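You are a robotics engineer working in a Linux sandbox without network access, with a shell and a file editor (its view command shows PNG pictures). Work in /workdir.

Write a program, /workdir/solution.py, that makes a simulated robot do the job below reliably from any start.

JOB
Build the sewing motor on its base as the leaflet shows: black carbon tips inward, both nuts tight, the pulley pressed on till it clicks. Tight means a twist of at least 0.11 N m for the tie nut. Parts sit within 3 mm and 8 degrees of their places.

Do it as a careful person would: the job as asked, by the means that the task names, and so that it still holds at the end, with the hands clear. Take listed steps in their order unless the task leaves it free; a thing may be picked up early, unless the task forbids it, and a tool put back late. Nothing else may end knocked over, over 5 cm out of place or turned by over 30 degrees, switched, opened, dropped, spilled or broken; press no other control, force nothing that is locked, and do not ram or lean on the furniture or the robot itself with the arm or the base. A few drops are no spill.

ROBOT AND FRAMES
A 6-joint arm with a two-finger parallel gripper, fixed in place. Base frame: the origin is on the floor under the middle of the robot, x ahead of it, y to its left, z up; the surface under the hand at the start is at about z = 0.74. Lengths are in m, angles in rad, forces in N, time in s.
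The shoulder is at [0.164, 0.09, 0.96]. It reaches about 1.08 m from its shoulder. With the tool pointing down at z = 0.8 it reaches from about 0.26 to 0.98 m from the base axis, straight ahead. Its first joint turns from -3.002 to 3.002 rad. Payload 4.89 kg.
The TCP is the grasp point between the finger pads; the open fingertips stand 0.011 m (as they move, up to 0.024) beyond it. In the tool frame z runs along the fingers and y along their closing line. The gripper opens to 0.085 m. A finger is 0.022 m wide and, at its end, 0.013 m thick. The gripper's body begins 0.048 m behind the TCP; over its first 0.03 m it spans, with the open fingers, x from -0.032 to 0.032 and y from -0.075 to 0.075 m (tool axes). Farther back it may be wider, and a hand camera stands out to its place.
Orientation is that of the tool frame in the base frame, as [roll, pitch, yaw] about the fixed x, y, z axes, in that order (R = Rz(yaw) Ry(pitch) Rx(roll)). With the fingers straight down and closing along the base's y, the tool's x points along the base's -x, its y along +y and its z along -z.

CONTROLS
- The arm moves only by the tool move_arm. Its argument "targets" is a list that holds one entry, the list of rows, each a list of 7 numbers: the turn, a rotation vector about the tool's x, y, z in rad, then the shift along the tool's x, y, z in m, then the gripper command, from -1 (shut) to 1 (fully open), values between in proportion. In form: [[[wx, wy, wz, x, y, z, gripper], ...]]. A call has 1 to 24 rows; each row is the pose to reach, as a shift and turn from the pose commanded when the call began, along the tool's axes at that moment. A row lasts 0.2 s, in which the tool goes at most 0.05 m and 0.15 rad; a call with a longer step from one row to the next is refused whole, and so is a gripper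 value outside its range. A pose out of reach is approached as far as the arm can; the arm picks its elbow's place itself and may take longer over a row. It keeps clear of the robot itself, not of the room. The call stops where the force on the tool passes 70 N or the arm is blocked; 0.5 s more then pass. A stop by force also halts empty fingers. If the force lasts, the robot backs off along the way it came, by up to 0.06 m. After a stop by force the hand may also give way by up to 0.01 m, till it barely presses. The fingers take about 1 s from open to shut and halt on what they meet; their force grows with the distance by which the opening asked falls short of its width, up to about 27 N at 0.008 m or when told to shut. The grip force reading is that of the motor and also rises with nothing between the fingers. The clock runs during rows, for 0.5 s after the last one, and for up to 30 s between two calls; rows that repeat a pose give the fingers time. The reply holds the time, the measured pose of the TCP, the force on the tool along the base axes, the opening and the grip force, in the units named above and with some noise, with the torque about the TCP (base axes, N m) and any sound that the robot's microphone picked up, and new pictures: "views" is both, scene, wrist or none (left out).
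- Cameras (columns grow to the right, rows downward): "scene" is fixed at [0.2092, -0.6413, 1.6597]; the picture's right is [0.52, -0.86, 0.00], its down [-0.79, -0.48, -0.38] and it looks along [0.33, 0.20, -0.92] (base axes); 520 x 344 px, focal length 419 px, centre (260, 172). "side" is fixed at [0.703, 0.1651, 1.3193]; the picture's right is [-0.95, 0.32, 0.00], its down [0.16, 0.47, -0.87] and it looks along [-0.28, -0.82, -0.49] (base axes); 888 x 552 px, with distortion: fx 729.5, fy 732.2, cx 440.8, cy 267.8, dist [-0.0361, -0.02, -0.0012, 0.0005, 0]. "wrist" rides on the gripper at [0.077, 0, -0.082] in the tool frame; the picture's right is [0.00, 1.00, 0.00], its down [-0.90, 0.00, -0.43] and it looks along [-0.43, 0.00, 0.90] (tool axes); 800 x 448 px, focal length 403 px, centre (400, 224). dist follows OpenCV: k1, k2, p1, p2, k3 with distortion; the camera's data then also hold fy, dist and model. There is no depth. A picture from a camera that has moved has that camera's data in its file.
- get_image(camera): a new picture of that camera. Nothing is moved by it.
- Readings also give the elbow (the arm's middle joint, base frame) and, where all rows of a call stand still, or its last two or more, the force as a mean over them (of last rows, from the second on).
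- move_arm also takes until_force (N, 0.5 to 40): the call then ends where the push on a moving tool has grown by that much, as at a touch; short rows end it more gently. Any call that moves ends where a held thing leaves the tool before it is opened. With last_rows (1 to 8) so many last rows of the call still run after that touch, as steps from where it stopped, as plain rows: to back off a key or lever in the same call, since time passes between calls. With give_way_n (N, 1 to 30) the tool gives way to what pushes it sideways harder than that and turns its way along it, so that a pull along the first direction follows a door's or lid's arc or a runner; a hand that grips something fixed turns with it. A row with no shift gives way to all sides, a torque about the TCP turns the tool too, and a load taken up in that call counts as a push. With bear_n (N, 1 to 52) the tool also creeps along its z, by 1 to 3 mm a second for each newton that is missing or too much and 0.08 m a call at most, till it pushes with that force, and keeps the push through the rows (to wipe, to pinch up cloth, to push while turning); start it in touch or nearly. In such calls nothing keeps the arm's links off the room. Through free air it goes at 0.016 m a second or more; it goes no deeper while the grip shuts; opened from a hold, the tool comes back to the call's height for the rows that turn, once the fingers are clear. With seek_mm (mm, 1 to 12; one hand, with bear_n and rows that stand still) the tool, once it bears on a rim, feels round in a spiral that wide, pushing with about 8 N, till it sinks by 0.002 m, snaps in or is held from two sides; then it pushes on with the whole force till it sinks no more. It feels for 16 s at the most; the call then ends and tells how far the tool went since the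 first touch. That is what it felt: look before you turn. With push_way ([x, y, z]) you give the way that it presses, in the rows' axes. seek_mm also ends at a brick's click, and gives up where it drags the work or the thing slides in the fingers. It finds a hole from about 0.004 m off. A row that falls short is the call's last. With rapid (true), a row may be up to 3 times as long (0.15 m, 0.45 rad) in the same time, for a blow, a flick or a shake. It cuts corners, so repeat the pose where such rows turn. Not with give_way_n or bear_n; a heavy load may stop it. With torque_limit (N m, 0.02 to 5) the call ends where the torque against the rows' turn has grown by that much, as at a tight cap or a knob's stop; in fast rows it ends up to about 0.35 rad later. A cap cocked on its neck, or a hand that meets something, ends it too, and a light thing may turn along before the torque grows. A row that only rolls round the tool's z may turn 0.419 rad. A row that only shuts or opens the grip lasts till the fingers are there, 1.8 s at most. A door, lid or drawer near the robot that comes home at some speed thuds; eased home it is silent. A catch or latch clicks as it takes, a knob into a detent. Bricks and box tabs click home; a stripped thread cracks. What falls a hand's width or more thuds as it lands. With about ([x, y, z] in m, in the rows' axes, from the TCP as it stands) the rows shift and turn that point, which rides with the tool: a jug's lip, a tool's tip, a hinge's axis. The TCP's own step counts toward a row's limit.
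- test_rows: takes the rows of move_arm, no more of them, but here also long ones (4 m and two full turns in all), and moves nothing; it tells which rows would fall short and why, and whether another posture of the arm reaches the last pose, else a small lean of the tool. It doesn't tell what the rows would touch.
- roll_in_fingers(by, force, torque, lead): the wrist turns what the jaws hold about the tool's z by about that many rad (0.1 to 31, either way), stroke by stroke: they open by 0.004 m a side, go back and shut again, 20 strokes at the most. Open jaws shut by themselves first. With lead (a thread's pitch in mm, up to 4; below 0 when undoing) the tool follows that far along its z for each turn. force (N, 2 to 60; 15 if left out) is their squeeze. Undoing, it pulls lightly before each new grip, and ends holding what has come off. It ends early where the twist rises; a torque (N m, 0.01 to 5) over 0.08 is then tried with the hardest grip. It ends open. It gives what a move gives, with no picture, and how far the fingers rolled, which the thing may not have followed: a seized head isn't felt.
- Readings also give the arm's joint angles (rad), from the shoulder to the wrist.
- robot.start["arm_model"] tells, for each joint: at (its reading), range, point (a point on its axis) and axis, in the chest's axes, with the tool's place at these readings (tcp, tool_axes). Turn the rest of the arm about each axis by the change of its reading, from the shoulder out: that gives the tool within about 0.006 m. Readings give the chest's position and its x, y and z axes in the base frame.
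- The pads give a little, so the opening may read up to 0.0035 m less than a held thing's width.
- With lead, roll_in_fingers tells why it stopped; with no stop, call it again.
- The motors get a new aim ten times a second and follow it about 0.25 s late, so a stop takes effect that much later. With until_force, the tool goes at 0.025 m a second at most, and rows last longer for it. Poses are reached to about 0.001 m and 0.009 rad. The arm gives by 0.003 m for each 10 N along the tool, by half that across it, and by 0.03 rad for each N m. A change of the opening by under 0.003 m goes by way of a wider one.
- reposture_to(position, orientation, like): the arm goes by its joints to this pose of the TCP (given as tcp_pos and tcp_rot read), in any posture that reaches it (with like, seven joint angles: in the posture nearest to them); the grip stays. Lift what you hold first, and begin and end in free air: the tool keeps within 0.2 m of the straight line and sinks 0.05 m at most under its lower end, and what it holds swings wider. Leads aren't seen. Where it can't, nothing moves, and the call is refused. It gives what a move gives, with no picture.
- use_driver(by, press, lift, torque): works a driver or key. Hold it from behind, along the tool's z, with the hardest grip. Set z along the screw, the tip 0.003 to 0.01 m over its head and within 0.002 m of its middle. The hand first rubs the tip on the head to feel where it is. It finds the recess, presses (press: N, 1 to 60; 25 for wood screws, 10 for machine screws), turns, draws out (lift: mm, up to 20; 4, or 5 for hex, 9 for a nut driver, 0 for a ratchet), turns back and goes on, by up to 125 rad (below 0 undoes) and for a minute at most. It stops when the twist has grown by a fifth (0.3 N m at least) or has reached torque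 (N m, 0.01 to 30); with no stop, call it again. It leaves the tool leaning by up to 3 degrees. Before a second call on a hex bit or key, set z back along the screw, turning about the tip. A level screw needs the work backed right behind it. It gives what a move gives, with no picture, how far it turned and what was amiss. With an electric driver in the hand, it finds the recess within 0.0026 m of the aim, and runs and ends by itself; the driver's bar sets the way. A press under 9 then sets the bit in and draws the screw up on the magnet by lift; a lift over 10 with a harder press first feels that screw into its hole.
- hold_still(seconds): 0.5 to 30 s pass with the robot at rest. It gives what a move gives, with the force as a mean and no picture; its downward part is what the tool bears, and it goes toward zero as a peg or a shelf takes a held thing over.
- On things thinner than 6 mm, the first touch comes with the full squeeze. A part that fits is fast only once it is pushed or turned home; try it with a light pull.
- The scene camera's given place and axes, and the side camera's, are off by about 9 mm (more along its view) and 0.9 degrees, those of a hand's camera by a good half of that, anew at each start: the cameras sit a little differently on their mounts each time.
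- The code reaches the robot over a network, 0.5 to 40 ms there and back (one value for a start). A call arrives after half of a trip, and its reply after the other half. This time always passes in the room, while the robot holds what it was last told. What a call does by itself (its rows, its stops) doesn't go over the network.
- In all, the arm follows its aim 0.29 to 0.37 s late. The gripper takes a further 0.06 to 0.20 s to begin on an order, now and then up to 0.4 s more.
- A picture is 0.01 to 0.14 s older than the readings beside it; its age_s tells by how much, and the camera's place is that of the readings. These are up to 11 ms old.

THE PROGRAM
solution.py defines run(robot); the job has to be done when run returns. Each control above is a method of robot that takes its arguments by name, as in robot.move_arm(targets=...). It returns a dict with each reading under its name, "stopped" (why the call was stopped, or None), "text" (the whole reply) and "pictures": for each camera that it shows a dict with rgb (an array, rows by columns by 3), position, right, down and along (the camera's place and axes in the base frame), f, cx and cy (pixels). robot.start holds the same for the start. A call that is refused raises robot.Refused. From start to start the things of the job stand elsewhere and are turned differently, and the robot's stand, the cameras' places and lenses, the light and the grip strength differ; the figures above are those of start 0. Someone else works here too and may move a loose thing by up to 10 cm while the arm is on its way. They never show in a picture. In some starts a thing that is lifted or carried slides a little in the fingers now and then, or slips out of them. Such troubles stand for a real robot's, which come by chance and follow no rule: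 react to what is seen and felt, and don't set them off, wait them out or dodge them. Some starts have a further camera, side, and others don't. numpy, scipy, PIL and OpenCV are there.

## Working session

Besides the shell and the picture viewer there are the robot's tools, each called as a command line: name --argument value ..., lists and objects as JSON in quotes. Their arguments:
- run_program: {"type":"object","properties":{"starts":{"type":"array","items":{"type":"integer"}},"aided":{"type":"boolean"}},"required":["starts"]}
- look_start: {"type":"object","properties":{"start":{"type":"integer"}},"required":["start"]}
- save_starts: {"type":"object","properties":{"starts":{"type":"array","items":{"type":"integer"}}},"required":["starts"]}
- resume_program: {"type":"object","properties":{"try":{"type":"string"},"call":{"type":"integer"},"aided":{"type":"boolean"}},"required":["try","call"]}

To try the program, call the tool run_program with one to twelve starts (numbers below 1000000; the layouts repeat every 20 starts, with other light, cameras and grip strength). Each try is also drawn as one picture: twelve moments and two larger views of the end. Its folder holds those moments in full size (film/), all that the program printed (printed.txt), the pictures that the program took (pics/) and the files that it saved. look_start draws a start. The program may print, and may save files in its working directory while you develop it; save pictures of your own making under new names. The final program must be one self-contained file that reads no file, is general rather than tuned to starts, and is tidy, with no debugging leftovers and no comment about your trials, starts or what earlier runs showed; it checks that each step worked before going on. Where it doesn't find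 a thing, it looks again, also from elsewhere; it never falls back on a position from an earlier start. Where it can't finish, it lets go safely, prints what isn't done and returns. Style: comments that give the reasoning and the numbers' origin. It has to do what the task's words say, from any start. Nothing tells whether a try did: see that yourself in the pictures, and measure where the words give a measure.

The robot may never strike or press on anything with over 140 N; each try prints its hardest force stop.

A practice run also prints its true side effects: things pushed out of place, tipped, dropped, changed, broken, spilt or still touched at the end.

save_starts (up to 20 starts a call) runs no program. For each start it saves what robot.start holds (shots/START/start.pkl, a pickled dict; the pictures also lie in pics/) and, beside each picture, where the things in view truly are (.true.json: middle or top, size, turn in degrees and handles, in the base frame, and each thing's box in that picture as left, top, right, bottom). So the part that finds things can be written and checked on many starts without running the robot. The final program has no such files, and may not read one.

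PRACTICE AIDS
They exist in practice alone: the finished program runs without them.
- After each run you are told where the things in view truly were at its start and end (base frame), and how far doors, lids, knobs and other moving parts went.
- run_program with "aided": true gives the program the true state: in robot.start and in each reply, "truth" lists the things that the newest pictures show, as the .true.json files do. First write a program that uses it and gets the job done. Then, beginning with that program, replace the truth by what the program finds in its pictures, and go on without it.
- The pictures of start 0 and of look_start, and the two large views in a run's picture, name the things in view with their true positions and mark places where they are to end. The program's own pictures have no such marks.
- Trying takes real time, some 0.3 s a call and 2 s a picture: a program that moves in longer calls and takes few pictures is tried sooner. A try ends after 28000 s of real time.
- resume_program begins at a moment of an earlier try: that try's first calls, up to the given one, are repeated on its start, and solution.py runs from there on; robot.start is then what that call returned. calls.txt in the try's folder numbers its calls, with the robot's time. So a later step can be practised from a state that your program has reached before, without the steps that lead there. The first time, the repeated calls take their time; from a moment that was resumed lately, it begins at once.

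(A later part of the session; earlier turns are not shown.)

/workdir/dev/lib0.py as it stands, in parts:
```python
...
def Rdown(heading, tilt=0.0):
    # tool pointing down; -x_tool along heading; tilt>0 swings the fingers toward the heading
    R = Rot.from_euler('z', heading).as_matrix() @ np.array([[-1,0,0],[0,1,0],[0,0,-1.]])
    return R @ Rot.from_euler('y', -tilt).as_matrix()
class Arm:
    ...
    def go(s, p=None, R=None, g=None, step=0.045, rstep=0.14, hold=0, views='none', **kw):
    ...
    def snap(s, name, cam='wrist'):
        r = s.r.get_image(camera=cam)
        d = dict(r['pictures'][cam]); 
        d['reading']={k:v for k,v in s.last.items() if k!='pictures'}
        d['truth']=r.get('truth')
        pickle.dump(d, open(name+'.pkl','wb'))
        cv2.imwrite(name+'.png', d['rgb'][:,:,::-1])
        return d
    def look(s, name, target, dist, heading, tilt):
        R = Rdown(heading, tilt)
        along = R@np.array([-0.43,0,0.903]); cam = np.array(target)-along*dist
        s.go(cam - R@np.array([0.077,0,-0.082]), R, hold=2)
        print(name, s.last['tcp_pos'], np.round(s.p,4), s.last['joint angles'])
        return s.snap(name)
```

View /workdir/v/a.png

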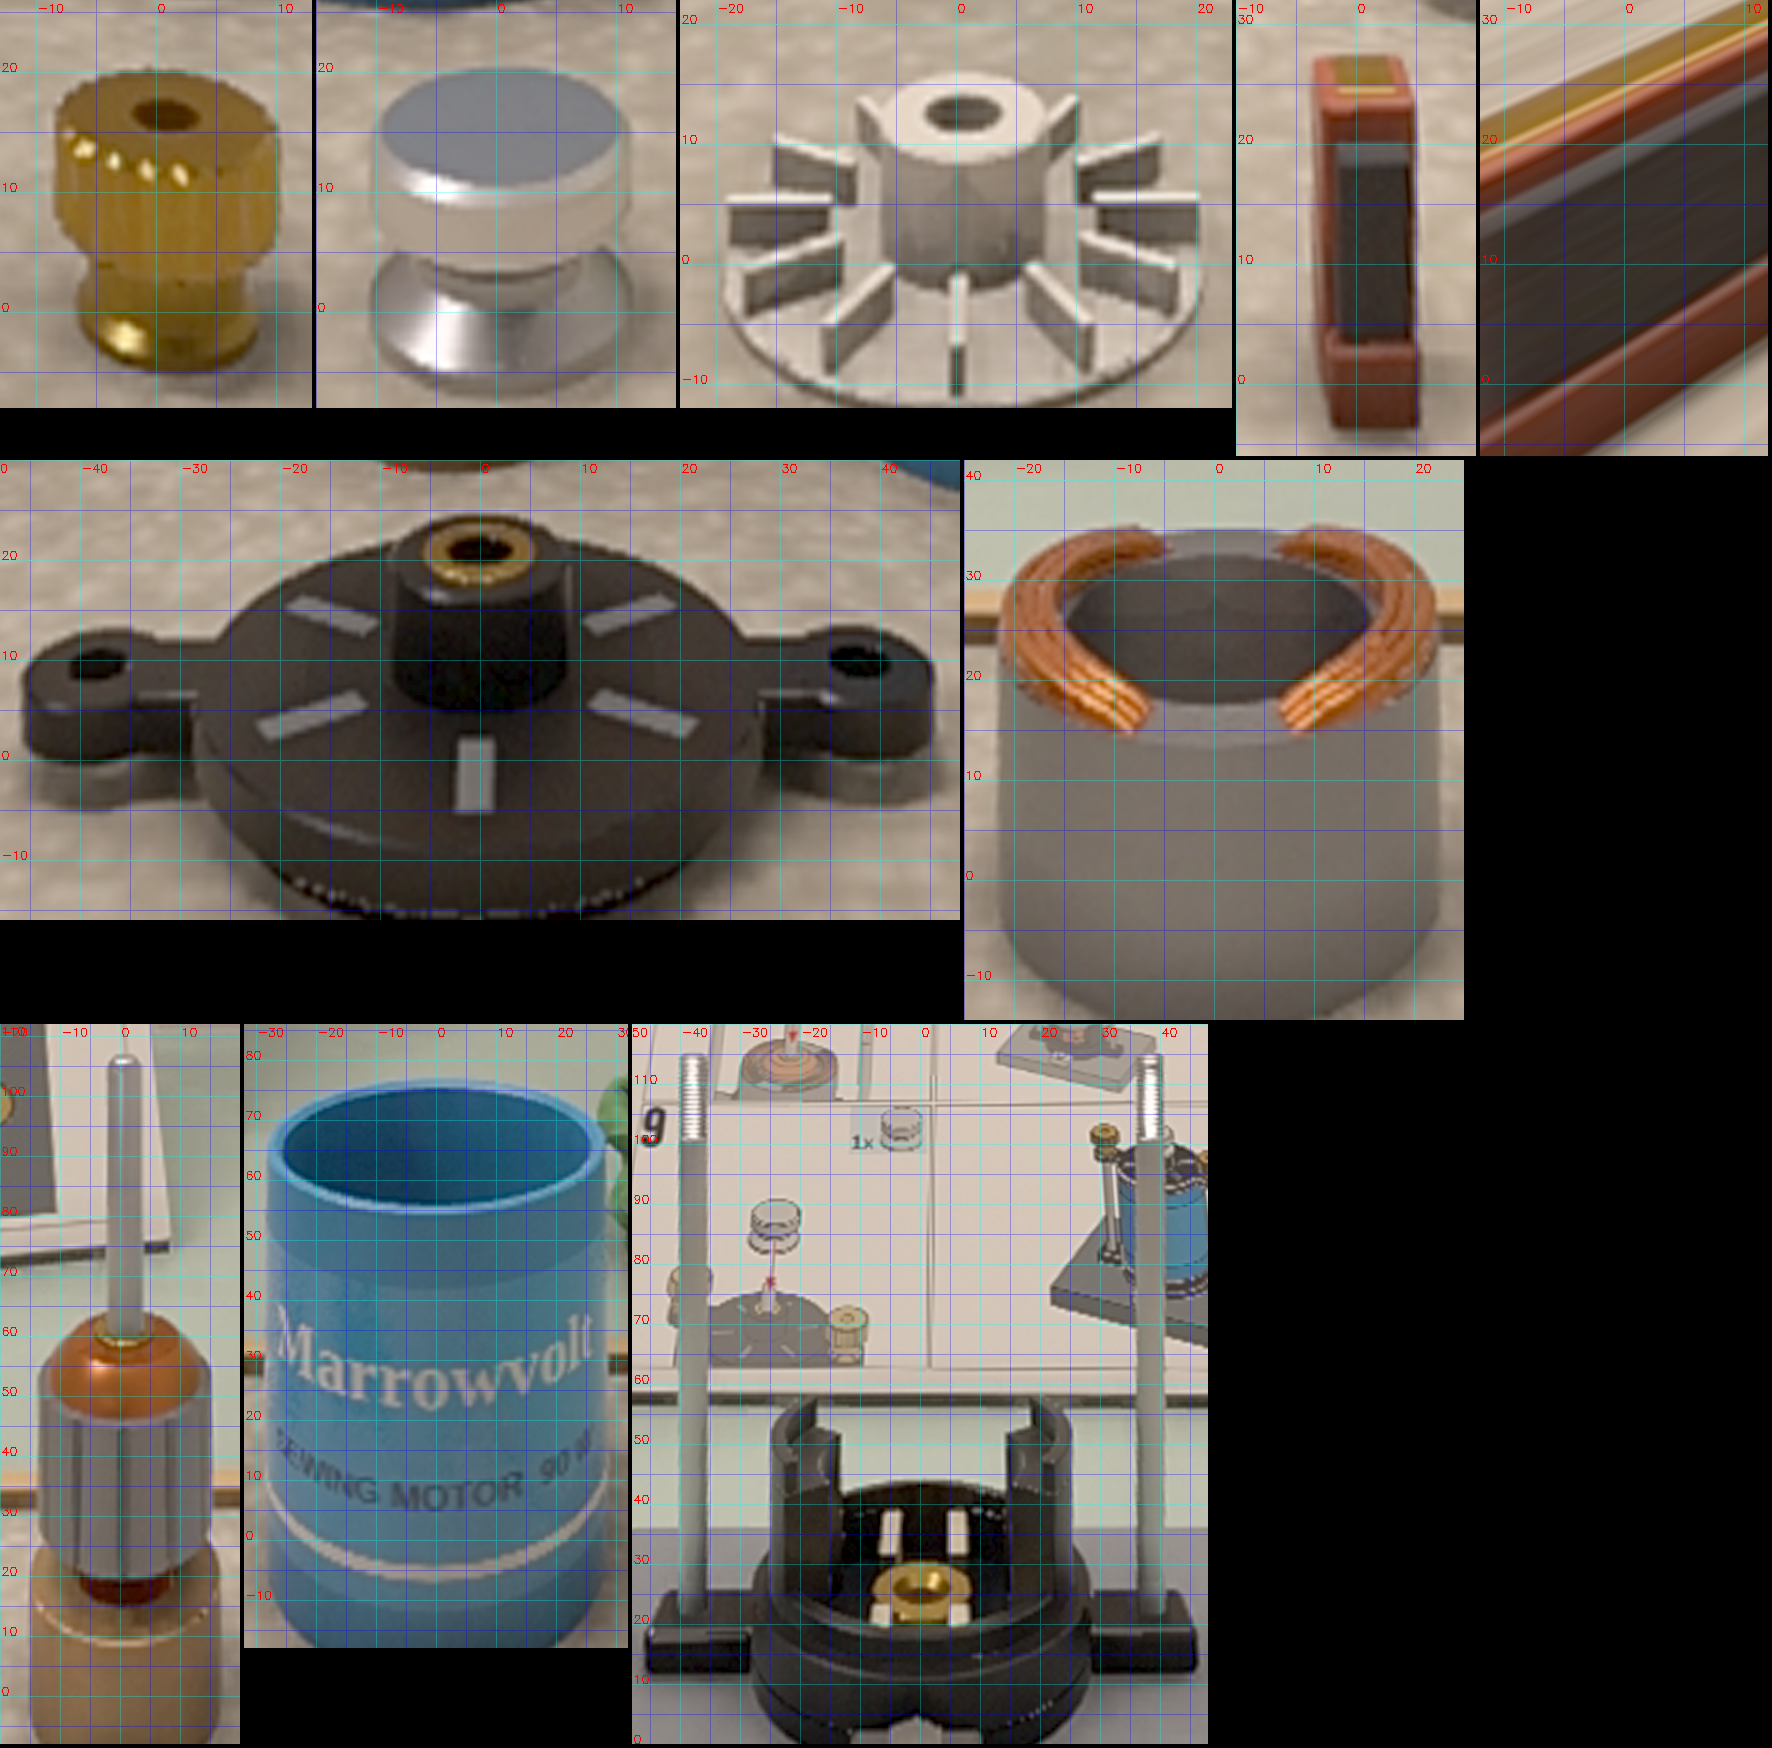

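```bash
cd /workdir; cat > dev/e3.py <<'EOF'
def run(robot):
    np.set_printoptions(precision=2,suppress=True,linewidth=160)
    a = Arm(robot)
    h = -np.pi/4
    a.go([0.5,-0.45,1.0], Rdown(h))
    r=robot.get_image(camera='wrist'); print(r.keys(), r['text'])
    rng=np.random.default_rng(0)
    def err(p,R):
        return p-np.array(a.last['tcp_pos']), Rot.from_matrix(R@Rot.from_euler('xyz',a.last['tcp_rot']).as_matrix().T).as_rotvec()
    for k in range(4):
        p=np.array([0.5,-0.45,0.92])+rng.uniform(-.05,.05,3)*[1,1,.2]; R=Rdown(h+rng.uniform(-1.5,1.5))
        a.go(p,R); e=err(p,R); print('arrive',e[0]*1000,e[1]*1000)
        a.go(hold=1); e=err(p,R); print(' wait',e[0]*1000,e[1]*1000)
        for i in range(4):
            a.go(a.p+e[0],Rot.from_rotvec(e[1]).as_matrix()@a.R); e=err(p,R); print('  corr',e[0]*1000,e[1]*1000, (a.p-p)*1000)
        for i in range(4):
            p=p-[0,0,0.005]; a.go(a.p-[0,0,0.005]); e=err(p,R); print('  down',e[0]*1000,e[1]*1000, a.last['wrist_force'],a.last['moment'])
    for g in [1,0.3,-0.5,-0.9]:
        a.go([0.70,-0.30,0.9],Rdown(h),g=g,hold=5)
        a.go([0.70,-0.30,0.775],hold=2)
        print('before',a.last['wrist_force'])
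        a.go([0.70,-0.30,0.745],step=0.002,until_force=3)
        print(g,a.last['grip_width'],a.last['tcp_pos'],a.last['wrist_force'],a.last['time'])
        if g==1: print(a.last['text'])
        a.last=robot.hold_still(seconds=0.6); print('   still',a.last['tcp_pos'],a.last['wrist_force'])
        a.go(hold=2); print('   zero move',a.last['tcp_pos'],a.last['wrist_force'])
        for i in range(3):
            a.go(a.p-[0,0,0.001],hold=2); print('   deeper',a.last['tcp_pos'],a.last['wrist_force'])
        a.go(a.p+[0,0,0.03]); print('   up',a.last['tcp_pos'],a.p)
EOF
cat dev/lib0.py dev/e3.py > solution.py
```

```text
(no output)
```

run_program --starts '[0]'

```text
start 0: the program ran to its end; ended at 104 s after 78 calls; force stops 0; side effects: none; picture: runs/004_start0/film.png
truly, at the start (base frame, m): motor base middle [0.647, -0.435, 0.798], turned -122.0 degrees; carbon brush middle [0.446, -0.455, 0.758], turned -135.0 degrees; carbon brush middle [0.413, -0.489, 0.758], turned -135.0 degrees; field ring middle [0.548, -0.576, 0.761], turned 45.0 degrees; armature middle [0.485, -0.64, 0.799], turned 45.0 degrees; motor fan middle [0.488, -0.517, 0.752], turned 45.0 degrees; motor shell middle [0.425, -0.701, 0.78], turned -135.0 degrees; end cover middle [0.424, -0.588, 0.756], turned 45.0 degrees; tie nut middle [0.359, -0.544, 0.754], turned 45.0 degrees; tie nut middle [0.317, -0.587, 0.754], turned 45.0 degrees; belt pulley middle [0.358, -0.649, 0.754], turned 45.0 degrees; motor parts tray middle [0.437, -0.586, 0.754], turned -135.0 degrees
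truly, at the end (base frame, m): motor base middle [0.647, -0.435, 0.798], turned -122.0 degrees; carbon brush middle [0.446, -0.455, 0.758], turned -135.0 degrees; carbon brush middle [0.413, -0.489, 0.758], turned -135.0 degrees; field ring middle [0.548, -0.576, 0.761], turned 45.0 degrees; armature middle [0.485, -0.64, 0.799], turned 45.0 degrees; motor fan middle [0.488, -0.517, 0.752], turned 45.0 degrees; motor shell middle [0.425, -0.701, 0.78], turned -135.0 degrees; end cover middle [0.424, -0.588, 0.756], turned 45.0 degrees; tie nut middle [0.359, -0.544, 0.754], turned 45.0 degrees; tie nut middle [0.317, -0.587, 0.754], turned 45.0 degrees; belt pulley middle [0.358, -0.649, 0.754], turned 45.0 degrees; yellow t-shirt middle [0.994, -0.359, 0.777]; leaflet middle [0.796, -0.646, 0.873], turned -123.0 degrees; motor parts tray middle [0.437, -0.586, 0.754], turned -135.0 degrees
, 0.002, 2.356]
wrist_force: [-0.7, 0.6, -0.2]
moment: [-0.01, -0.02, -0.02]
grip_width: 0.0853
finger_force: 0.4
joint angles: [-0.628, 0.798, 0.0, 1.513, 2.313, 1.571, 0.157]
elbow: [0.3073, -0.1723, 1.2541]
joints allow a turn about the tool's z of: [2.793, -3.142]
chest position: [0.0001, -0.0001, 0.9599]
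chest axes: [[1.0, 0.0, 0.0], [0.0, 1.0, 0.0], [0.0, 0.0, 1.0]]
stopped in row 15: the force on the tool changed by as much as was asked; the commanded pose now lies on the row's line, as far along as the tool got
   still [0.7004, -0.3001, 0.7509] [0.2, 1.7, 0.2]
   zero move [0.7004, -0.3001, 0.7509] [0.4, 0.6, 0.8]
   deeper [0.7004, -0.3001, 0.7508] [0.4, -0.4, 1.7]
   deeper [0.7004, -0.3001, 0.7507] [-0.7, 0.1, 4.5]
   deeper [0.7004, -0.3001, 0.7507] [-1.5, 1.5, 7.0]
   up [0.7002, -0.3007, 0.7774] [ 0.7  -0.3   0.78]
before [-0.2, -0.1, -0.1]
STOP stopped in row 11: the force on the tool changed by as much as was asked; the commanded pose now lies on the row's line, as far along as the tool got
0.3 0.0554 [0.7006, -0.3003, 0.7599] [0.6, -0.5, 1.2] 69.8
   still [0.7007, -0.3003, 0.7599] [-0.6, -0.6, 0.2]
   zero move [0.7007, -0.3003, 0.7599] [0.4, 0.1, 0.7]
   deeper [0.7006, -0.3003, 0.7598] [-0.3, 0.0, 2.5]
   deeper [0.7006, -0.3003, 0.7598] [1.4, -1.5, 3.9]
   deeper [0.7006, -0.3002, 0.7597] [-1.0, 0.5, 6.8]
   up [0.7005, -0.3003, 0.7869] [ 0.7  -0.3   0.79]
before [-0.6, 0.0, -0.4]
STOP stopped in row 8: the force on the tool changed by as much as was asked; the commanded pose now lies on the row's line, as far along as the tool got
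-0.5 0.0211 [0.6994, -0.2997, 0.764] [-1.1, 0.0, 0.7] 83.2
   still [0.6994, -0.2996, 0.764] [0.4, -0.9, 0.0]
   zero move [0.6994, -0.2996, 0.764] [0.5, -0.1, 1.2]
   deeper [0.6994, -0.2997, 0.7639] [-0.2, 0.6, 2.1]
   deeper [0.6994, -0.2996, 0.7639] [-1.0, 0.3, 5.9]
   deeper [0.6994, -0.2996, 0.7639] [-1.8, 0.7, 6.8]
   up [0.6993, -0.2994, 0.7905] [ 0.7  -0.3   0.79]
before [-0.5, -0.7, 0.1]
STOP stopped in row 8: the force on the tool changed by as much as was asked; the commanded pose now lies on the row's line, as far along as the tool got
-0.9 0.0044 [0.6994, -0.3, 0.7642] [1.1, -0.3, 1.6] 96.5
   still [0.6994, -0.3, 0.7643] [-0.4, -0.1, 0.2]
   zero move [0.6994, -0.3, 0.7643] [-0.2, -0.1, -0.4]
   deeper [0.7, -0.2997, 0.7643] [-0.9, 0.0, 3.0]
   deeper [0.7, -0.2997, 0.7643] [-0.9, -0.3, 4.4]
   deeper [0.7, -0.2997, 0.7643] [-0.9, 0.7, 7.0]
   up [0.6999, -0.2996, 0.7906] [ 0.7  -0.3   0.79]
```

```bash
cd /workdir; cat runs/004_start0/printed.txt
```

```text
dict_keys(['stopped', 'text', 'taken', 'pictures']) taken
arrive [-0.3   1.08  0.12] [-0.59  2.49  1.78]
 wait [-0.2   0.88  0.32] [0.65 4.06 1.78]
  corr [ 0.3  -0.22  0.32] [ 4.3  -2.62  1.78] [-0.2   0.88  0.32]
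  corr [-0.8  -0.42 -0.78] [-3.79 -1.6  -5.23] [0.09 0.66 0.64]
  corr [-0.    0.08  0.22] [-2.56 -0.01  3.78] [-0.71  0.24 -0.14]
  corr [-0.   -0.02  0.22] [-2.56 -0.01  3.78] [-0.72  0.31  0.08]
  down [0.3  0.18 0.22] [-3.79 -1.6  -5.23] [-0.1, 0.4, 1.0] [-0.03, 0.0, -0.01]
  down [0.1  0.08 0.42] [-2.56 -0.03 -5.22] [0.0, 0.1, -0.2] [0.0, 0.03, -0.02]
  down [0.1  0.28 0.02] [-0.98 -1.26 -5.22] [-0.6, 0.4, 0.0] [0.02, -0.01, -0.02]
  down [-0.   -0.02  0.12] [-3.79 -1.6  -5.23] [-0.4, -0.9, 1.0] [0.02, 0.0, -0.01]
arrive [-0.27  0.28  0.43] [ 4.76  1.55 -2.31]
 wait [-0.37  0.28  0.53] [ 4.76  1.55 -1.31]
  corr [ 0.13 -0.42 -0.17] [-1.97 -3.83 -1.31] [-0.37  0.28  0.53]
  corr [-0.37  0.48 -0.27] [-3.96 -3.64 -1.31] [-0.25 -0.15  0.37]
  corr [ 0.23 -0.42 -0.37] [-0.72  9.11 -1.32] [-0.62  0.33  0.1 ]
  corr [-0.17  0.38  0.63] [3.78 1.63 7.69] [-0.39 -0.1  -0.27]
  down [0.03 0.38 0.73] [3.78 1.63 7.69] [-0.1, -0.5, -0.2] [-0.02, -0.02, 0.02]
  down [-0.17  0.08  0.63] [3.78 1.63 7.69] [0.0, 0.2, 0.1] [0.04, -0.01, 0.02]
  down [-0.07  0.18  0.13] [5.77 1.43 7.69] [-0.4, -0.5, -0.6] [0.01, -0.01, -0.02]
  down [-0.17  0.28  0.03] [5.77 1.43 7.69] [-0.2, -0.6, 0.0] [0.01, 0.01, -0.01]
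arrive [-0.34 -0.29 -0.08] [ 2.56 -0.09  2.41]
 wait [-0.44 -0.29 -0.08] [ 2.56 -0.09  0.41]
  corr [ 0.36  0.11 -0.18] [ 2.56 -0.09  0.41] [-0.44 -0.29 -0.08]
  corr [ 0.36  0.11 -0.18] [ 2.56 -0.09  0.41] [-0.08 -0.19 -0.27]
  corr [-0.54 -0.19  0.92] [-5.8  -3.72  0.4 ] [ 0.29 -0.08 -0.45]
  corr [ 0.46  0.11 -0.18] [-2.99  7.28  0.42] [-0.25 -0.27  0.47]
  down [ 0.16  0.31 -0.18] [-2.99  7.28  0.42] [-0.3, 0.7, -0.2] [0.01, -0.01, 0.0]
  down [0.56 0.41 0.02] [-2.99  7.28  0.42] [-0.1, 1.0, 0.5] [0.04, -0.03, -0.02]
  down [0.26 0.51 0.02] [-2.99  7.28  0.42] [0.5, 0.0, -0.4] [-0.03, 0.03, -0.01]
  down [ 0.46  0.51 -0.28] [-2.99  7.28  0.42] [0.0, -0.2, 0.2] [0.03, -0.02, 0.0]
arrive [ 0.14 -0.84 -0.01] [-4.6  -2.78  2.15]
 wait [-0.26 -0.04 -0.41] [-2.26 -1.19  4.16]
  corr [-0.26 -0.14 -0.41] [ 5.58  2.61 -3.85] [-0.26 -0.04 -0.41]
  corr [-0.26 -0.14  0.49] [-2.26 -1.2  -4.84] [-0.52 -0.18 -0.81]
  corr [0.74 0.46 0.59] [-2.26 -1.19  4.16] [-0.78 -0.32 -0.32]
  corr [-0.16 -0.34 -0.21] [-2.26 -1.19  4.16] [-0.04  0.13  0.27]
  down [-0.36 -0.04 -0.31] [-2.26 -1.19  4.16] [-1.0, 0.1, 0.3] [0.0, 0.01, 0.01]
  down [-0.26 -0.34 -0.11] [-2.26 -1.19  4.16] [0.7, 0.4, -0.9] [-0.01, -0.02, 0.03]
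  down [-0.76  0.56 -0.01] [-2.26 -1.19  4.16] [0.0, 0.4, -0.7] [-0.03, 0.01, 0.02]
  down [-0.46 -0.04 -0.81] [-2.26 -1.19  4.16] [0.4, 0.2, -0.1] [-0.04, 0.01, 0.04]
before [0.2, 0.6, -0.4]
STOP stopped in row 15: the force on the tool changed by as much as was asked; the commanded pose now lies on the row's line, as far along as the tool got
1 0.0853 [0.7004, -0.3001, 0.7508] [-0.7, 0.6, -0.2] 55.9
time: 55.9
tcp_pos: [0.7004, -0.3001, 0.7508]
tcp_rot: [3.141, 0.002, 2.356]
wrist_force: [-0.7, 0.6, -0.2]
moment: [-0.01, -0.02, -0.02]
grip_width: 0.0853
finger_force: 0.4
joint angles: [-0.628, 0.798, 0.0, 1.513, 2.313, 1.571, 0.157]
elbow: [0.3073, -0.1723, 1.2541]
joints allow a turn about the tool's z of: [2.793, -3.142]
chest position: [0.0001, -0.0001, 0.9599]
chest axes: [[1.0, 0.0, 0.0], [0.0, 1.0, 0.0], [0.0, 0.0, 1.0]]
stopped in row 15: the force on the tool changed by as much as was asked; the commanded pose now lies on the row's line, as far along as the tool got
   still [0.7004, -0.3001, 0.7509] [0.2, 1.7, 0.2]
   zero move [0.7004, -0.3001, 0.7509] [0.4, 0.6, 0.8]
   deeper [0.7004, -0.3001, 0.7508] [0.4, -0.4, 1.7]
   deeper [0.7004, -0.3001, 0.7507] [-0.7, 0.1, 4.5]
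   deeper [0.7004, -0.3001, 0.7507] [-1.5, 1.5, 7.0]
   up [0.7002, -0.3007, 0.7774] [ 0.7  -0.3   0.78]
before [-0.2, -0.1, -0.1]
STOP stopped in row 11: the force on the tool changed by as much as was asked; the commanded pose now lies on the row's line, as far along as the tool got
0.3 0.0554 [0.7006, -0.3003, 0.7599] [0.6, -0.5, 1.2] 69.8
   still [0.7007, -0.3003, 0.7599] [-0.6, -0.6, 0.2]
   zero move [0.7007, -0.3003, 0.7599] [0.4, 0.1, 0.7]
   deeper [0.7006, -0.3003, 0.7598] [-0.3, 0.0, 2.5]
   deeper [0.7006, -0.3003, 0.7598] [1.4, -1.5, 3.9]
   deeper [0.7006, -0.3002, 0.7597] [-1.0, 0.5, 6.8]
   up [0.7005, -0.3003, 0.7869] [ 0.7  -0.3   0.79]
before [-0.6, 0.0, -0.4]
STOP stopped in row 8: the force on the tool changed by as much as was asked; the commanded pose now lies on the row's line, as far along as the tool got
-0.5 0.0211 [0.6994, -0.2997, 0.764] [-1.1, 0.0, 0.7] 83.2
   still [0.6994, -0.2996, 0.764] [0.4, -0.9, 0.0]
   zero move [0.6994, -0.2996, 0.764] [0.5, -0.1, 1.2]
   deeper [0.6994, -0.2997, 0.7639] [-0.2, 0.6, 2.1]
   deeper [0.6994, -0.2996, 0.7639] [-1.0, 0.3, 5.9]
   deeper [0.6994, -0.2996, 0.7639] [-1.8, 0.7, 6.8]
   up [0.6993, -0.2994, 0.7905] [ 0.7  -0.3   0.79]
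before [-0.5, -0.7, 0.1]
STOP stopped in row 8: the force on the tool changed by as much as was asked; the commanded pose now lies on the row's line, as far along as the tool got
-0.9 0.0044 [0.6994, -0.3, 0.7642] [1.1, -0.3, 1.6] 96.5
   still [0.6994, -0.3, 0.7643] [-0.4, -0.1, 0.2]
   zero move [0.6994, -0.3, 0.7643] [-0.2, -0.1, -0.4]
   deeper [0.7, -0.2997, 0.7643] [-0.9, 0.0, 3.0]
   deeper [0.7, -0.2997, 0.7643] [-0.9, -0.3, 4.4]
   deeper [0.7, -0.2997, 0.7643] [-0.9, 0.7, 7.0]
   up [0.6999, -0.2996, 0.7906] [ 0.7  -0.3   0.79]
```

```bash
cd /workdir; cat > dev/e4.py <<'EOF'
def run(robot):
    np.set_printoptions(precision=2,suppress=True,linewidth=160)
    a = Arm(robot)
    h = -np.pi/4
    a.go([0.6,-0.42,0.95], Rdown(h),hold=3)
    log=[]
    def pose(): return np.array(a.last['tcp_pos']), Rot.from_euler('xyz',a.last['tcp_rot']).as_matrix()
    def step(tag,row,n=1):
        p0,R0=pose()
        row=np.array(row,float)/1000
        a.go(a.p+a.R@row[3:],a.R@Rot.from_rotvec(row[:3]).as_matrix(),hold=n)
        p,R=pose()
        log.append((tag,row*1000,R0.T@(p-p0)*1000,Rot.from_matrix(R0.T@R).as_rotvec()*1000,R.T@(p-a.p)*1000,Rot.from_matrix(a.R.T@R).as_rotvec()*1000))
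    for i in range(15): step('a',[0,0,0,0,0.2,0])
    for i in range(10): step('b',[0,0,0,0,-0.2,0])
    for i,s in enumerate([1.2,1.4,1.6,1.8,2,2.3,2.6,3,3.5,4,4.5,5,6,7,8,10,13,17]):
        step('c',[0,0,0,0,s,0]); step('c',[0,0,0,0,-s,0])
    for i in range(12): step('d',[0,0,2,0,0,0])
    for i in range(12): step('e',[2,0,0,0,0,0])
    for i,s in enumerate([11,13,15,18,21,25,30,40,55]):
        step('f',[0,0,s,0,0,0]); step('f',[0,0,-s,0,0,0])
    open('log.txt','w').write('\n'.join(' '.join(str(x) for x in (l[0],l[1].sum().round(2),*l[2:])) for l in log))
EOF
cat dev/lib0.py dev/e4.py > solution.py
```

```text
(no output)
```

run_program --starts '[0]'

```text
start 0: the program ran to its end; ended at 116 s after 104 calls; force stops 0; side effects: none; picture: runs/005_start0/film.png
truly, at the start (base frame, m): motor base middle [0.647, -0.435, 0.798], turned -122.0 degrees; carbon brush middle [0.446, -0.455, 0.758], turned -135.0 degrees; carbon brush middle [0.413, -0.489, 0.758], turned -135.0 degrees; field ring middle [0.548, -0.576, 0.761], turned 45.0 degrees; armature middle [0.485, -0.64, 0.799], turned 45.0 degrees; motor fan middle [0.488, -0.517, 0.752], turned 45.0 degrees; motor shell middle [0.425, -0.701, 0.78], turned -135.0 degrees; end cover middle [0.424, -0.588, 0.756], turned 45.0 degrees; tie nut middle [0.359, -0.544, 0.754], turned 45.0 degrees; tie nut middle [0.317, -0.587, 0.754], turned 45.0 degrees; belt pulley middle [0.358, -0.649, 0.754], turned 45.0 degrees; motor parts tray middle [0.437, -0.586, 0.754], turned -135.0 degrees
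truly, at the end (base frame, m): motor base middle [0.647, -0.435, 0.798], turned -122.0 degrees; carbon brush middle [0.446, -0.455, 0.758], turned -135.0 degrees; carbon brush middle [0.413, -0.489, 0.758], turned -135.0 degrees; field ring middle [0.548, -0.576, 0.761], turned 45.0 degrees; armature middle [0.485, -0.64, 0.799], turned 45.0 degrees; motor fan middle [0.488, -0.517, 0.752], turned 45.0 degrees; motor shell middle [0.425, -0.701, 0.78], turned -135.0 degrees; end cover middle [0.424, -0.588, 0.756], turned 45.0 degrees; tie nut middle [0.359, -0.544, 0.754], turned 45.0 degrees; tie nut middle [0.317, -0.587, 0.754], turned 45.0 degrees; belt pulley middle [0.358, -0.649, 0.754], turned 45.0 degrees; motor parts tray middle [0.437, -0.586, 0.754], turned -135.0 degrees; leaflet middle [0.796, -0.646, 0.873], turned -123.0 degrees; yellow t-shirt middle [0.994, -0.359, 0.777]
```

```bash
cd /workdir; python3 - <<'EOF'
import re
for l in open('runs/005_start0/log.txt'):
    n=[float(x) for x in re.findall(r'-?\d+\.\d*',l)]
    t=l[0]
    if t in 'abc': print(t,n[0],'moved',n[2],'err',n[8],'| other',n[7],n[9])
    elif t=='e': print(t,n[0],'moved',n[4],'err',n[10],'|',n[7:10])
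    else: print(t,n[0],'moved',n[6],'err',n[12])
EOF
```

```text
a 0.2 moved 0.0 err -0.76 | other 0.14 -0.3
a 0.2 moved 0.0 err -0.96 | other 0.14 -0.3
a 0.2 moved 1.06 err -0.1 | other -0.07 -0.2
a 0.2 moved 0.0 err -0.3 | other -0.07 -0.2
a 0.2 moved 0.0 err -0.5 | other -0.07 -0.2
a 0.2 moved 1.13 err 0.43 | other -0.35 -0.2
a 0.2 moved -0.14 err 0.08 | other -0.35 -0.2
a 0.2 moved 0.0 err -0.11 | other -0.35 -0.2
a 0.2 moved 0.0 err -0.31 | other -0.35 -0.2
a 0.2 moved 0.0 err -0.51 | other -0.35 -0.2
a 0.2 moved 0.99 err 0.27 | other -0.5 -0.1
a 0.2 moved 0.0 err 0.07 | other -0.5 -0.1
a 0.2 moved 0.0 err -0.13 | other -0.5 -0.1
a 0.2 moved 0.0 err -0.33 | other -0.49 -0.1
a 0.2 moved 0.0 err -0.53 | other -0.49 -0.1
b -0.2 moved 0.0 err -0.33 | other -0.49 -0.1
b -0.2 moved 0.0 err -0.13 | other -0.5 -0.1
b -0.2 moved 0.0 err 0.07 | other -0.5 -0.1
b -0.2 moved 0.0 err 0.27 | other -0.5 -0.1
b -0.2 moved 0.0 err 0.47 | other -0.5 -0.1
b -0.2 moved -1.13 err -0.46 | other -0.35 -0.1
b -0.2 moved 0.07 err -0.19 | other -0.28 -0.1
b -0.2 moved 0.0 err 0.01 | other -0.28 -0.1
b -0.2 moved 0.0 err 0.21 | other -0.28 -0.1
b -0.2 moved 0.0 err 0.41 | other -0.28 -0.1
c 1.2 moved 0.0 err -0.79 | other -0.28 -0.1
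c -1.2 moved 0.0 err 0.41 | other -0.28 -0.1
c 1.4 moved 1.27 err 0.29 | other -0.43 -0.2
c -1.4 moved -1.7 err -0.01 | other -0.14 0.1
c 1.6 moved 1.56 err -0.05 | other -0.42 -0.1
c -1.6 moved -1.63 err -0.08 | other -0.07 0.1
c 1.8 moved 1.98 err 0.1 | other -0.64 0.0
c -1.8 moved -1.84 err 0.06 | other -0.07 0.0
c 2.0 moved 2.05 err 0.11 | other -0.57 0.0
c -2.0 moved -2.33 err -0.22 | other 0.07 -0.0
c 2.3 moved 2.12 err -0.4 | other -0.49 0.2
c -2.3 moved -1.98 err -0.08 | other -0.07 -0.0
c 2.6 moved 2.76 err 0.08 | other -0.71 -0.1
c -2.6 moved -2.19 err 0.48 | other -0.21 0.3
c 3.0 moved 2.12 err -0.39 | other -0.64 -0.1
c -3.0 moved -2.68 err -0.08 | other -0.07 -0.5
c 3.5 moved 3.96 err 0.38 | other 0.21 -0.7
c -3.5 moved -4.17 err -0.29 | other -0.0 -0.6
c 4.0 moved 4.31 err 0.02 | other -0.21 -0.5
c -4.0 moved -4.53 err -0.51 | other -0.07 0.5
c 4.5 moved 4.53 err -0.48 | other -0.21 -0.4
c -4.5 moved -4.24 err -0.22 | other 0.07 0.3
c 5.0 moved 5.09 err -0.13 | other -0.21 0.5
c -5.0 moved -5.23 err -0.36 | other -0.07 -0.3
c 6.0 moved 6.22 err -0.14 | other -0.64 -0.5
c -6.0 moved -5.94 err -0.08 | other -0.21 -0.4
c 7.0 moved 7.35 err 0.27 | other 0.21 -0.3
c -7.0 moved -7.71 err -0.43 | other -0.28 -0.4
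c 8.0 moved 8.34 err -0.09 | other 0.57 -0.2
c -8.0 moved -7.71 err 0.2 | other 0.21 -0.3
c 10.0 moved 9.9 err 0.1 | other 0.21 -0.5
c -10.0 moved -10.39 err -0.29 | other 0.14 -0.5
c 13.0 moved 13.22 err -0.07 | other -0.07 -0.4
c -13.0 moved -12.45 err 0.49 | other 0.07 -0.2
c 17.0 moved 16.83 err 0.31 | other -0.78 0.1
c -17.0 moved -16.76 err 0.55 | other -0.42 0.3
d 2.0 moved -0.0 err -3.81
d 2.0 moved 0.0 err -5.81
d 2.0 moved 9.0 err 1.19
d 2.0 moved 0.0 err -0.81
d 2.0 moved 0.0 err -2.81
d 2.0 moved 0.0 err -4.81
d 2.0 moved 8.0 err 1.19
d 2.0 moved 0.0 err -0.81
d 2.0 moved 0.0 err -2.81
d 2.0 moved 0.0 err -4.81
d 2.0 moved 0.0 err -6.81
d 2.0 moved 9.0 err 0.19
e 2.0 moved 9.19 err 3.59 | [-0.0, -0.15, 0.2]
e 2.0 moved 0.0 err 1.59 | [-0.0, -0.15, 0.2]
e 2.0 moved 0.0 err -0.41 | [-0.0, -0.15, 0.2]
e 2.0 moved 0.0 err -2.41 | [-0.0, -0.15, 0.2]
e 2.0 moved 0.0 err -4.41 | [-0.0, -0.15, 0.2]
e 2.0 moved 8.0 err 1.59 | [-0.07, -0.08, 0.2]
e 2.0 moved 0.0 err -0.41 | [-0.07, -0.08, 0.2]
e 2.0 moved 0.0 err -2.41 | [-0.07, -0.08, 0.2]
e 2.0 moved 0.0 err -4.41 | [-0.07, -0.08, 0.2]
e 2.0 moved 0.0 err -6.41 | [-0.07, -0.08, 0.2]
e 2.0 moved 9.0 err 0.59 | [-0.07, 0.06, 0.1]
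e 2.0 moved 0.0 err -1.41 | [-0.07, 0.07, 0.2]
f 11.0 moved 9.0 err -1.88
f -11.0 moved -8.0 err 1.12
f 13.0 moved 8.0 err -3.88
f -13.0 moved -9.0 err 0.12
f 15.0 moved 9.0 err -5.88
f -15.0 moved -8.02 err 1.1
f 18.0 moved 17.0 err 0.1
f -18.0 moved -17.97 err 0.12
f 21.0 moved 18.0 err -2.88
f -21.0 moved -18.0 err 0.12
f 25.0 moved 25.04 err 0.16
f -25.0 moved -28.02 err -2.85
f 30.0 moved 25.99 err -6.86
f -30.0 moved -25.99 err -2.85
f 40.0 moved 41.99 err -0.86
f -40.0 moved -36.99 err 2.15
f 55.0 moved 48.99 err -3.87
f -55.0 moved -53.99 err -2.85
```

```bash
cd /workdir; python3 - <<'EOF'
import json,pickle,numpy as np,glob
for s in range(20):
    d=pickle.load(open(f'shots/{s}/start.pkl','rb'))
    o=[]
    for c in ['scene','side']:
        p=d['pictures'][c]; o.append(np.round(p['position']+p['along']*(0.74-p['position'][2])/p['along'][2],2)[:2].tolist())
    T={}
    for f in glob.glob(f'shots/{s}/pics/*.true.json'):
        for t in json.load(open(f))['things']: T[t['name']]=t
    g=lambda n:(T[n]['centre'][:2],T[n].get('yaw')) if n in T else None
    print(s,o,'tray',g('motor parts tray'),'cover',g('end cover'),'leaf',g('leaflet'),[c for c in d['pictures'] if 'dist' in d['pictures'][c]], d['pictures']['wrist']['f'], d['grip_width'])
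EOF
```

```text
0 [[0.53, -0.45], [0.37, -0.8]] tray ([0.437, -0.586], -135.0) cover ([0.424, -0.588], 45.0) leaf None ['side'] 403.1 0.0853
1 [[0.54, -0.48], [0.39, -0.7]] tray ([0.442, -0.594], -134.0) cover ([0.43, -0.596], 46.0) leaf None ['side'] 403.1 0.0852
2 [[0.54, -0.46], [0.39, -0.65]] tray ([0.435, -0.59], -135.0) cover ([0.422, -0.592], 45.0) leaf None ['side'] 403.1 0.0854
3 [[0.56, -0.47], [0.36, -0.75]] tray ([0.421, -0.588], -141.0) cover ([0.408, -0.588], 39.0) leaf None ['side'] 403.1 0.0853
4 [[0.45, -0.56], [0.62, -0.41]] tray None cover ([0.414, -0.585], 45.0) leaf None ['side'] 403.1 0.0851
5 [[0.49, -0.48], [0.52, -0.75]] tray None cover ([0.416, -0.588], 44.0) leaf None ['side'] 403.1 0.0851
6 [[0.48, -0.53], [0.35, -0.7]] tray ([0.437, -0.594], -135.0) cover ([0.424, -0.596], 45.0) leaf None ['side'] 403.1 0.0849
7 [[0.49, -0.46], [0.42, -0.69]] tray ([0.435, -0.59], -135.0) cover ([0.422, -0.592], 45.0) leaf None ['side'] 403.1 0.0852
8 [[0.52, -0.47], [0.38, -0.67]] tray ([0.435, -0.59], -135.0) cover ([0.422, -0.592], 45.0) leaf None ['side'] 403.1 0.0852
9 [[0.43, -0.52], [0.69, -0.45]] tray None cover ([0.422, -0.592], 45.0) leaf None ['side'] 403.1 0.0851
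10 [[0.45, -0.6], [0.63, -0.45]] tray None cover ([0.422, -0.592], 45.0) leaf None ['side'] 403.1 0.0851
11 [[0.6, -0.51], [0.36, -0.66]] tray ([0.435, -0.591], -135.0) cover ([0.422, -0.592], 45.0) leaf None ['side'] 403.1 0.0852
12 [[0.48, -0.48], [0.36, -0.62]] tray None cover ([0.422, -0.592], 45.0) leaf None ['side'] 403.1 0.0854
13 [[0.43, -0.58], [0.46, -0.83]] tray None cover ([0.422, -0.592], 45.0) leaf None ['side'] 403.1 0.0852
14 [[0.54, -0.52], [0.69, -0.43]] tray None cover ([0.422, -0.592], 45.0) leaf None ['side'] 403.1 0.0851
15 [[0.46, -0.52], [0.36, -0.82]] tray None cover ([0.422, -0.592], 45.0) leaf None ['side'] 403.1 0.0853
16 [[0.51, -0.53], [0.42, -0.71]] tray ([0.435, -0.59], -135.0) cover ([0.422, -0.592], 45.0) leaf None ['side'] 403.1 0.0852
17 [[0.52, -0.45], [0.39, -0.72]] tray None cover ([0.422, -0.594], 45.0) leaf None ['side'] 403.1 0.0853
18 [[0.49, -0.6], [0.64, -0.4]] tray None cover ([0.427, -0.604], 42.0) leaf None ['side'] 403.1 0.085
19 [[0.52, -0.45], [0.53, -0.72]] tray None cover ([0.422, -0.592], 45.0) leaf None ['side'] 403.1 0.085
```

```bash
cd /workdir; cat > dev/e5.py <<'EOF'
def run(robot):
    a = Arm(robot)
    sc=robot.start['pictures']['scene']; W=sc['position']+sc['along']*(0.74-sc['position'][2])/sc['along'][2]
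    h=np.arctan2(W[1],W[0])
    a.go([*a.p[:2],1.1])
    a.look('ov',W,0.50,h,-0.2)
    T=a.r.get_image(camera='scene')['truth']; 
    T={(t['name']+('2' if any(u['name']==t['name'] for u in T[:i]) else '')):t for i,t in enumerate(T)}
    for i,t in enumerate(robot.start['truth']):
        T.setdefault(t['name']+('2' if any(u['name']==t['name'] for u in robot.start['truth'][:i]) else ''),t)
    pickle.dump(T,open('T.pk','wb'))
    c=np.array(T['end cover']['centre']); B=np.array(T['motor base']['centre']); hb=np.radians(T['motor base']['yaw']+90)
    M=(2*c+B)/3; M[2]=0.75
    a.look('c0',M,0.36,h,-0.2)
    a.look('c1',c,0.28,h+1.3,-0.3)
    a.look('c2',c,0.30,h+1.3,0.3)
    a.look('c3',c,0.27,h,0.2)
    a.look('c4',c,0.30,h-1.3,0.3)
    a.look('c5',c,0.28,h-1.3,-0.3)
    ht=np.radians(T['end cover']['yaw']-90)
    for n,key,dh,z in [('brush','carbon brush',np.pi/2,0.82),('nut','tie nut',0,0.82),('pulley','belt pulley',0,0.84),('cover','end cover',np.pi/2,0.84),('fan','motor fan',np.pi/2,0.82),('ring','field ring',np.pi/2,0.88),('arm','armature',np.pi/2,0.89),('shell','motor shell',np.pi/2,0.88)]:
        a.go([*a.p[:2],0.9]); a.go([*T[key]['centre'][:2],0.9],Rdown(ht+dh)); a.go([*a.p[:2],z],hold=1); a.snap(n)
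    a.go([*a.p[:2],0.9])
    for i,dh in enumerate([np.pi/2,0,-np.pi/2]):
        a.go([*B[:2],0.89],Rdown(hb+dh),hold=1); a.snap(f'b{i}')
EOF
sed -i 's/        print(name, s.last.*$//' dev/lib0.py
cat dev/lib0.py dev/e5.py > solution.py
```

```text
(no output)
```

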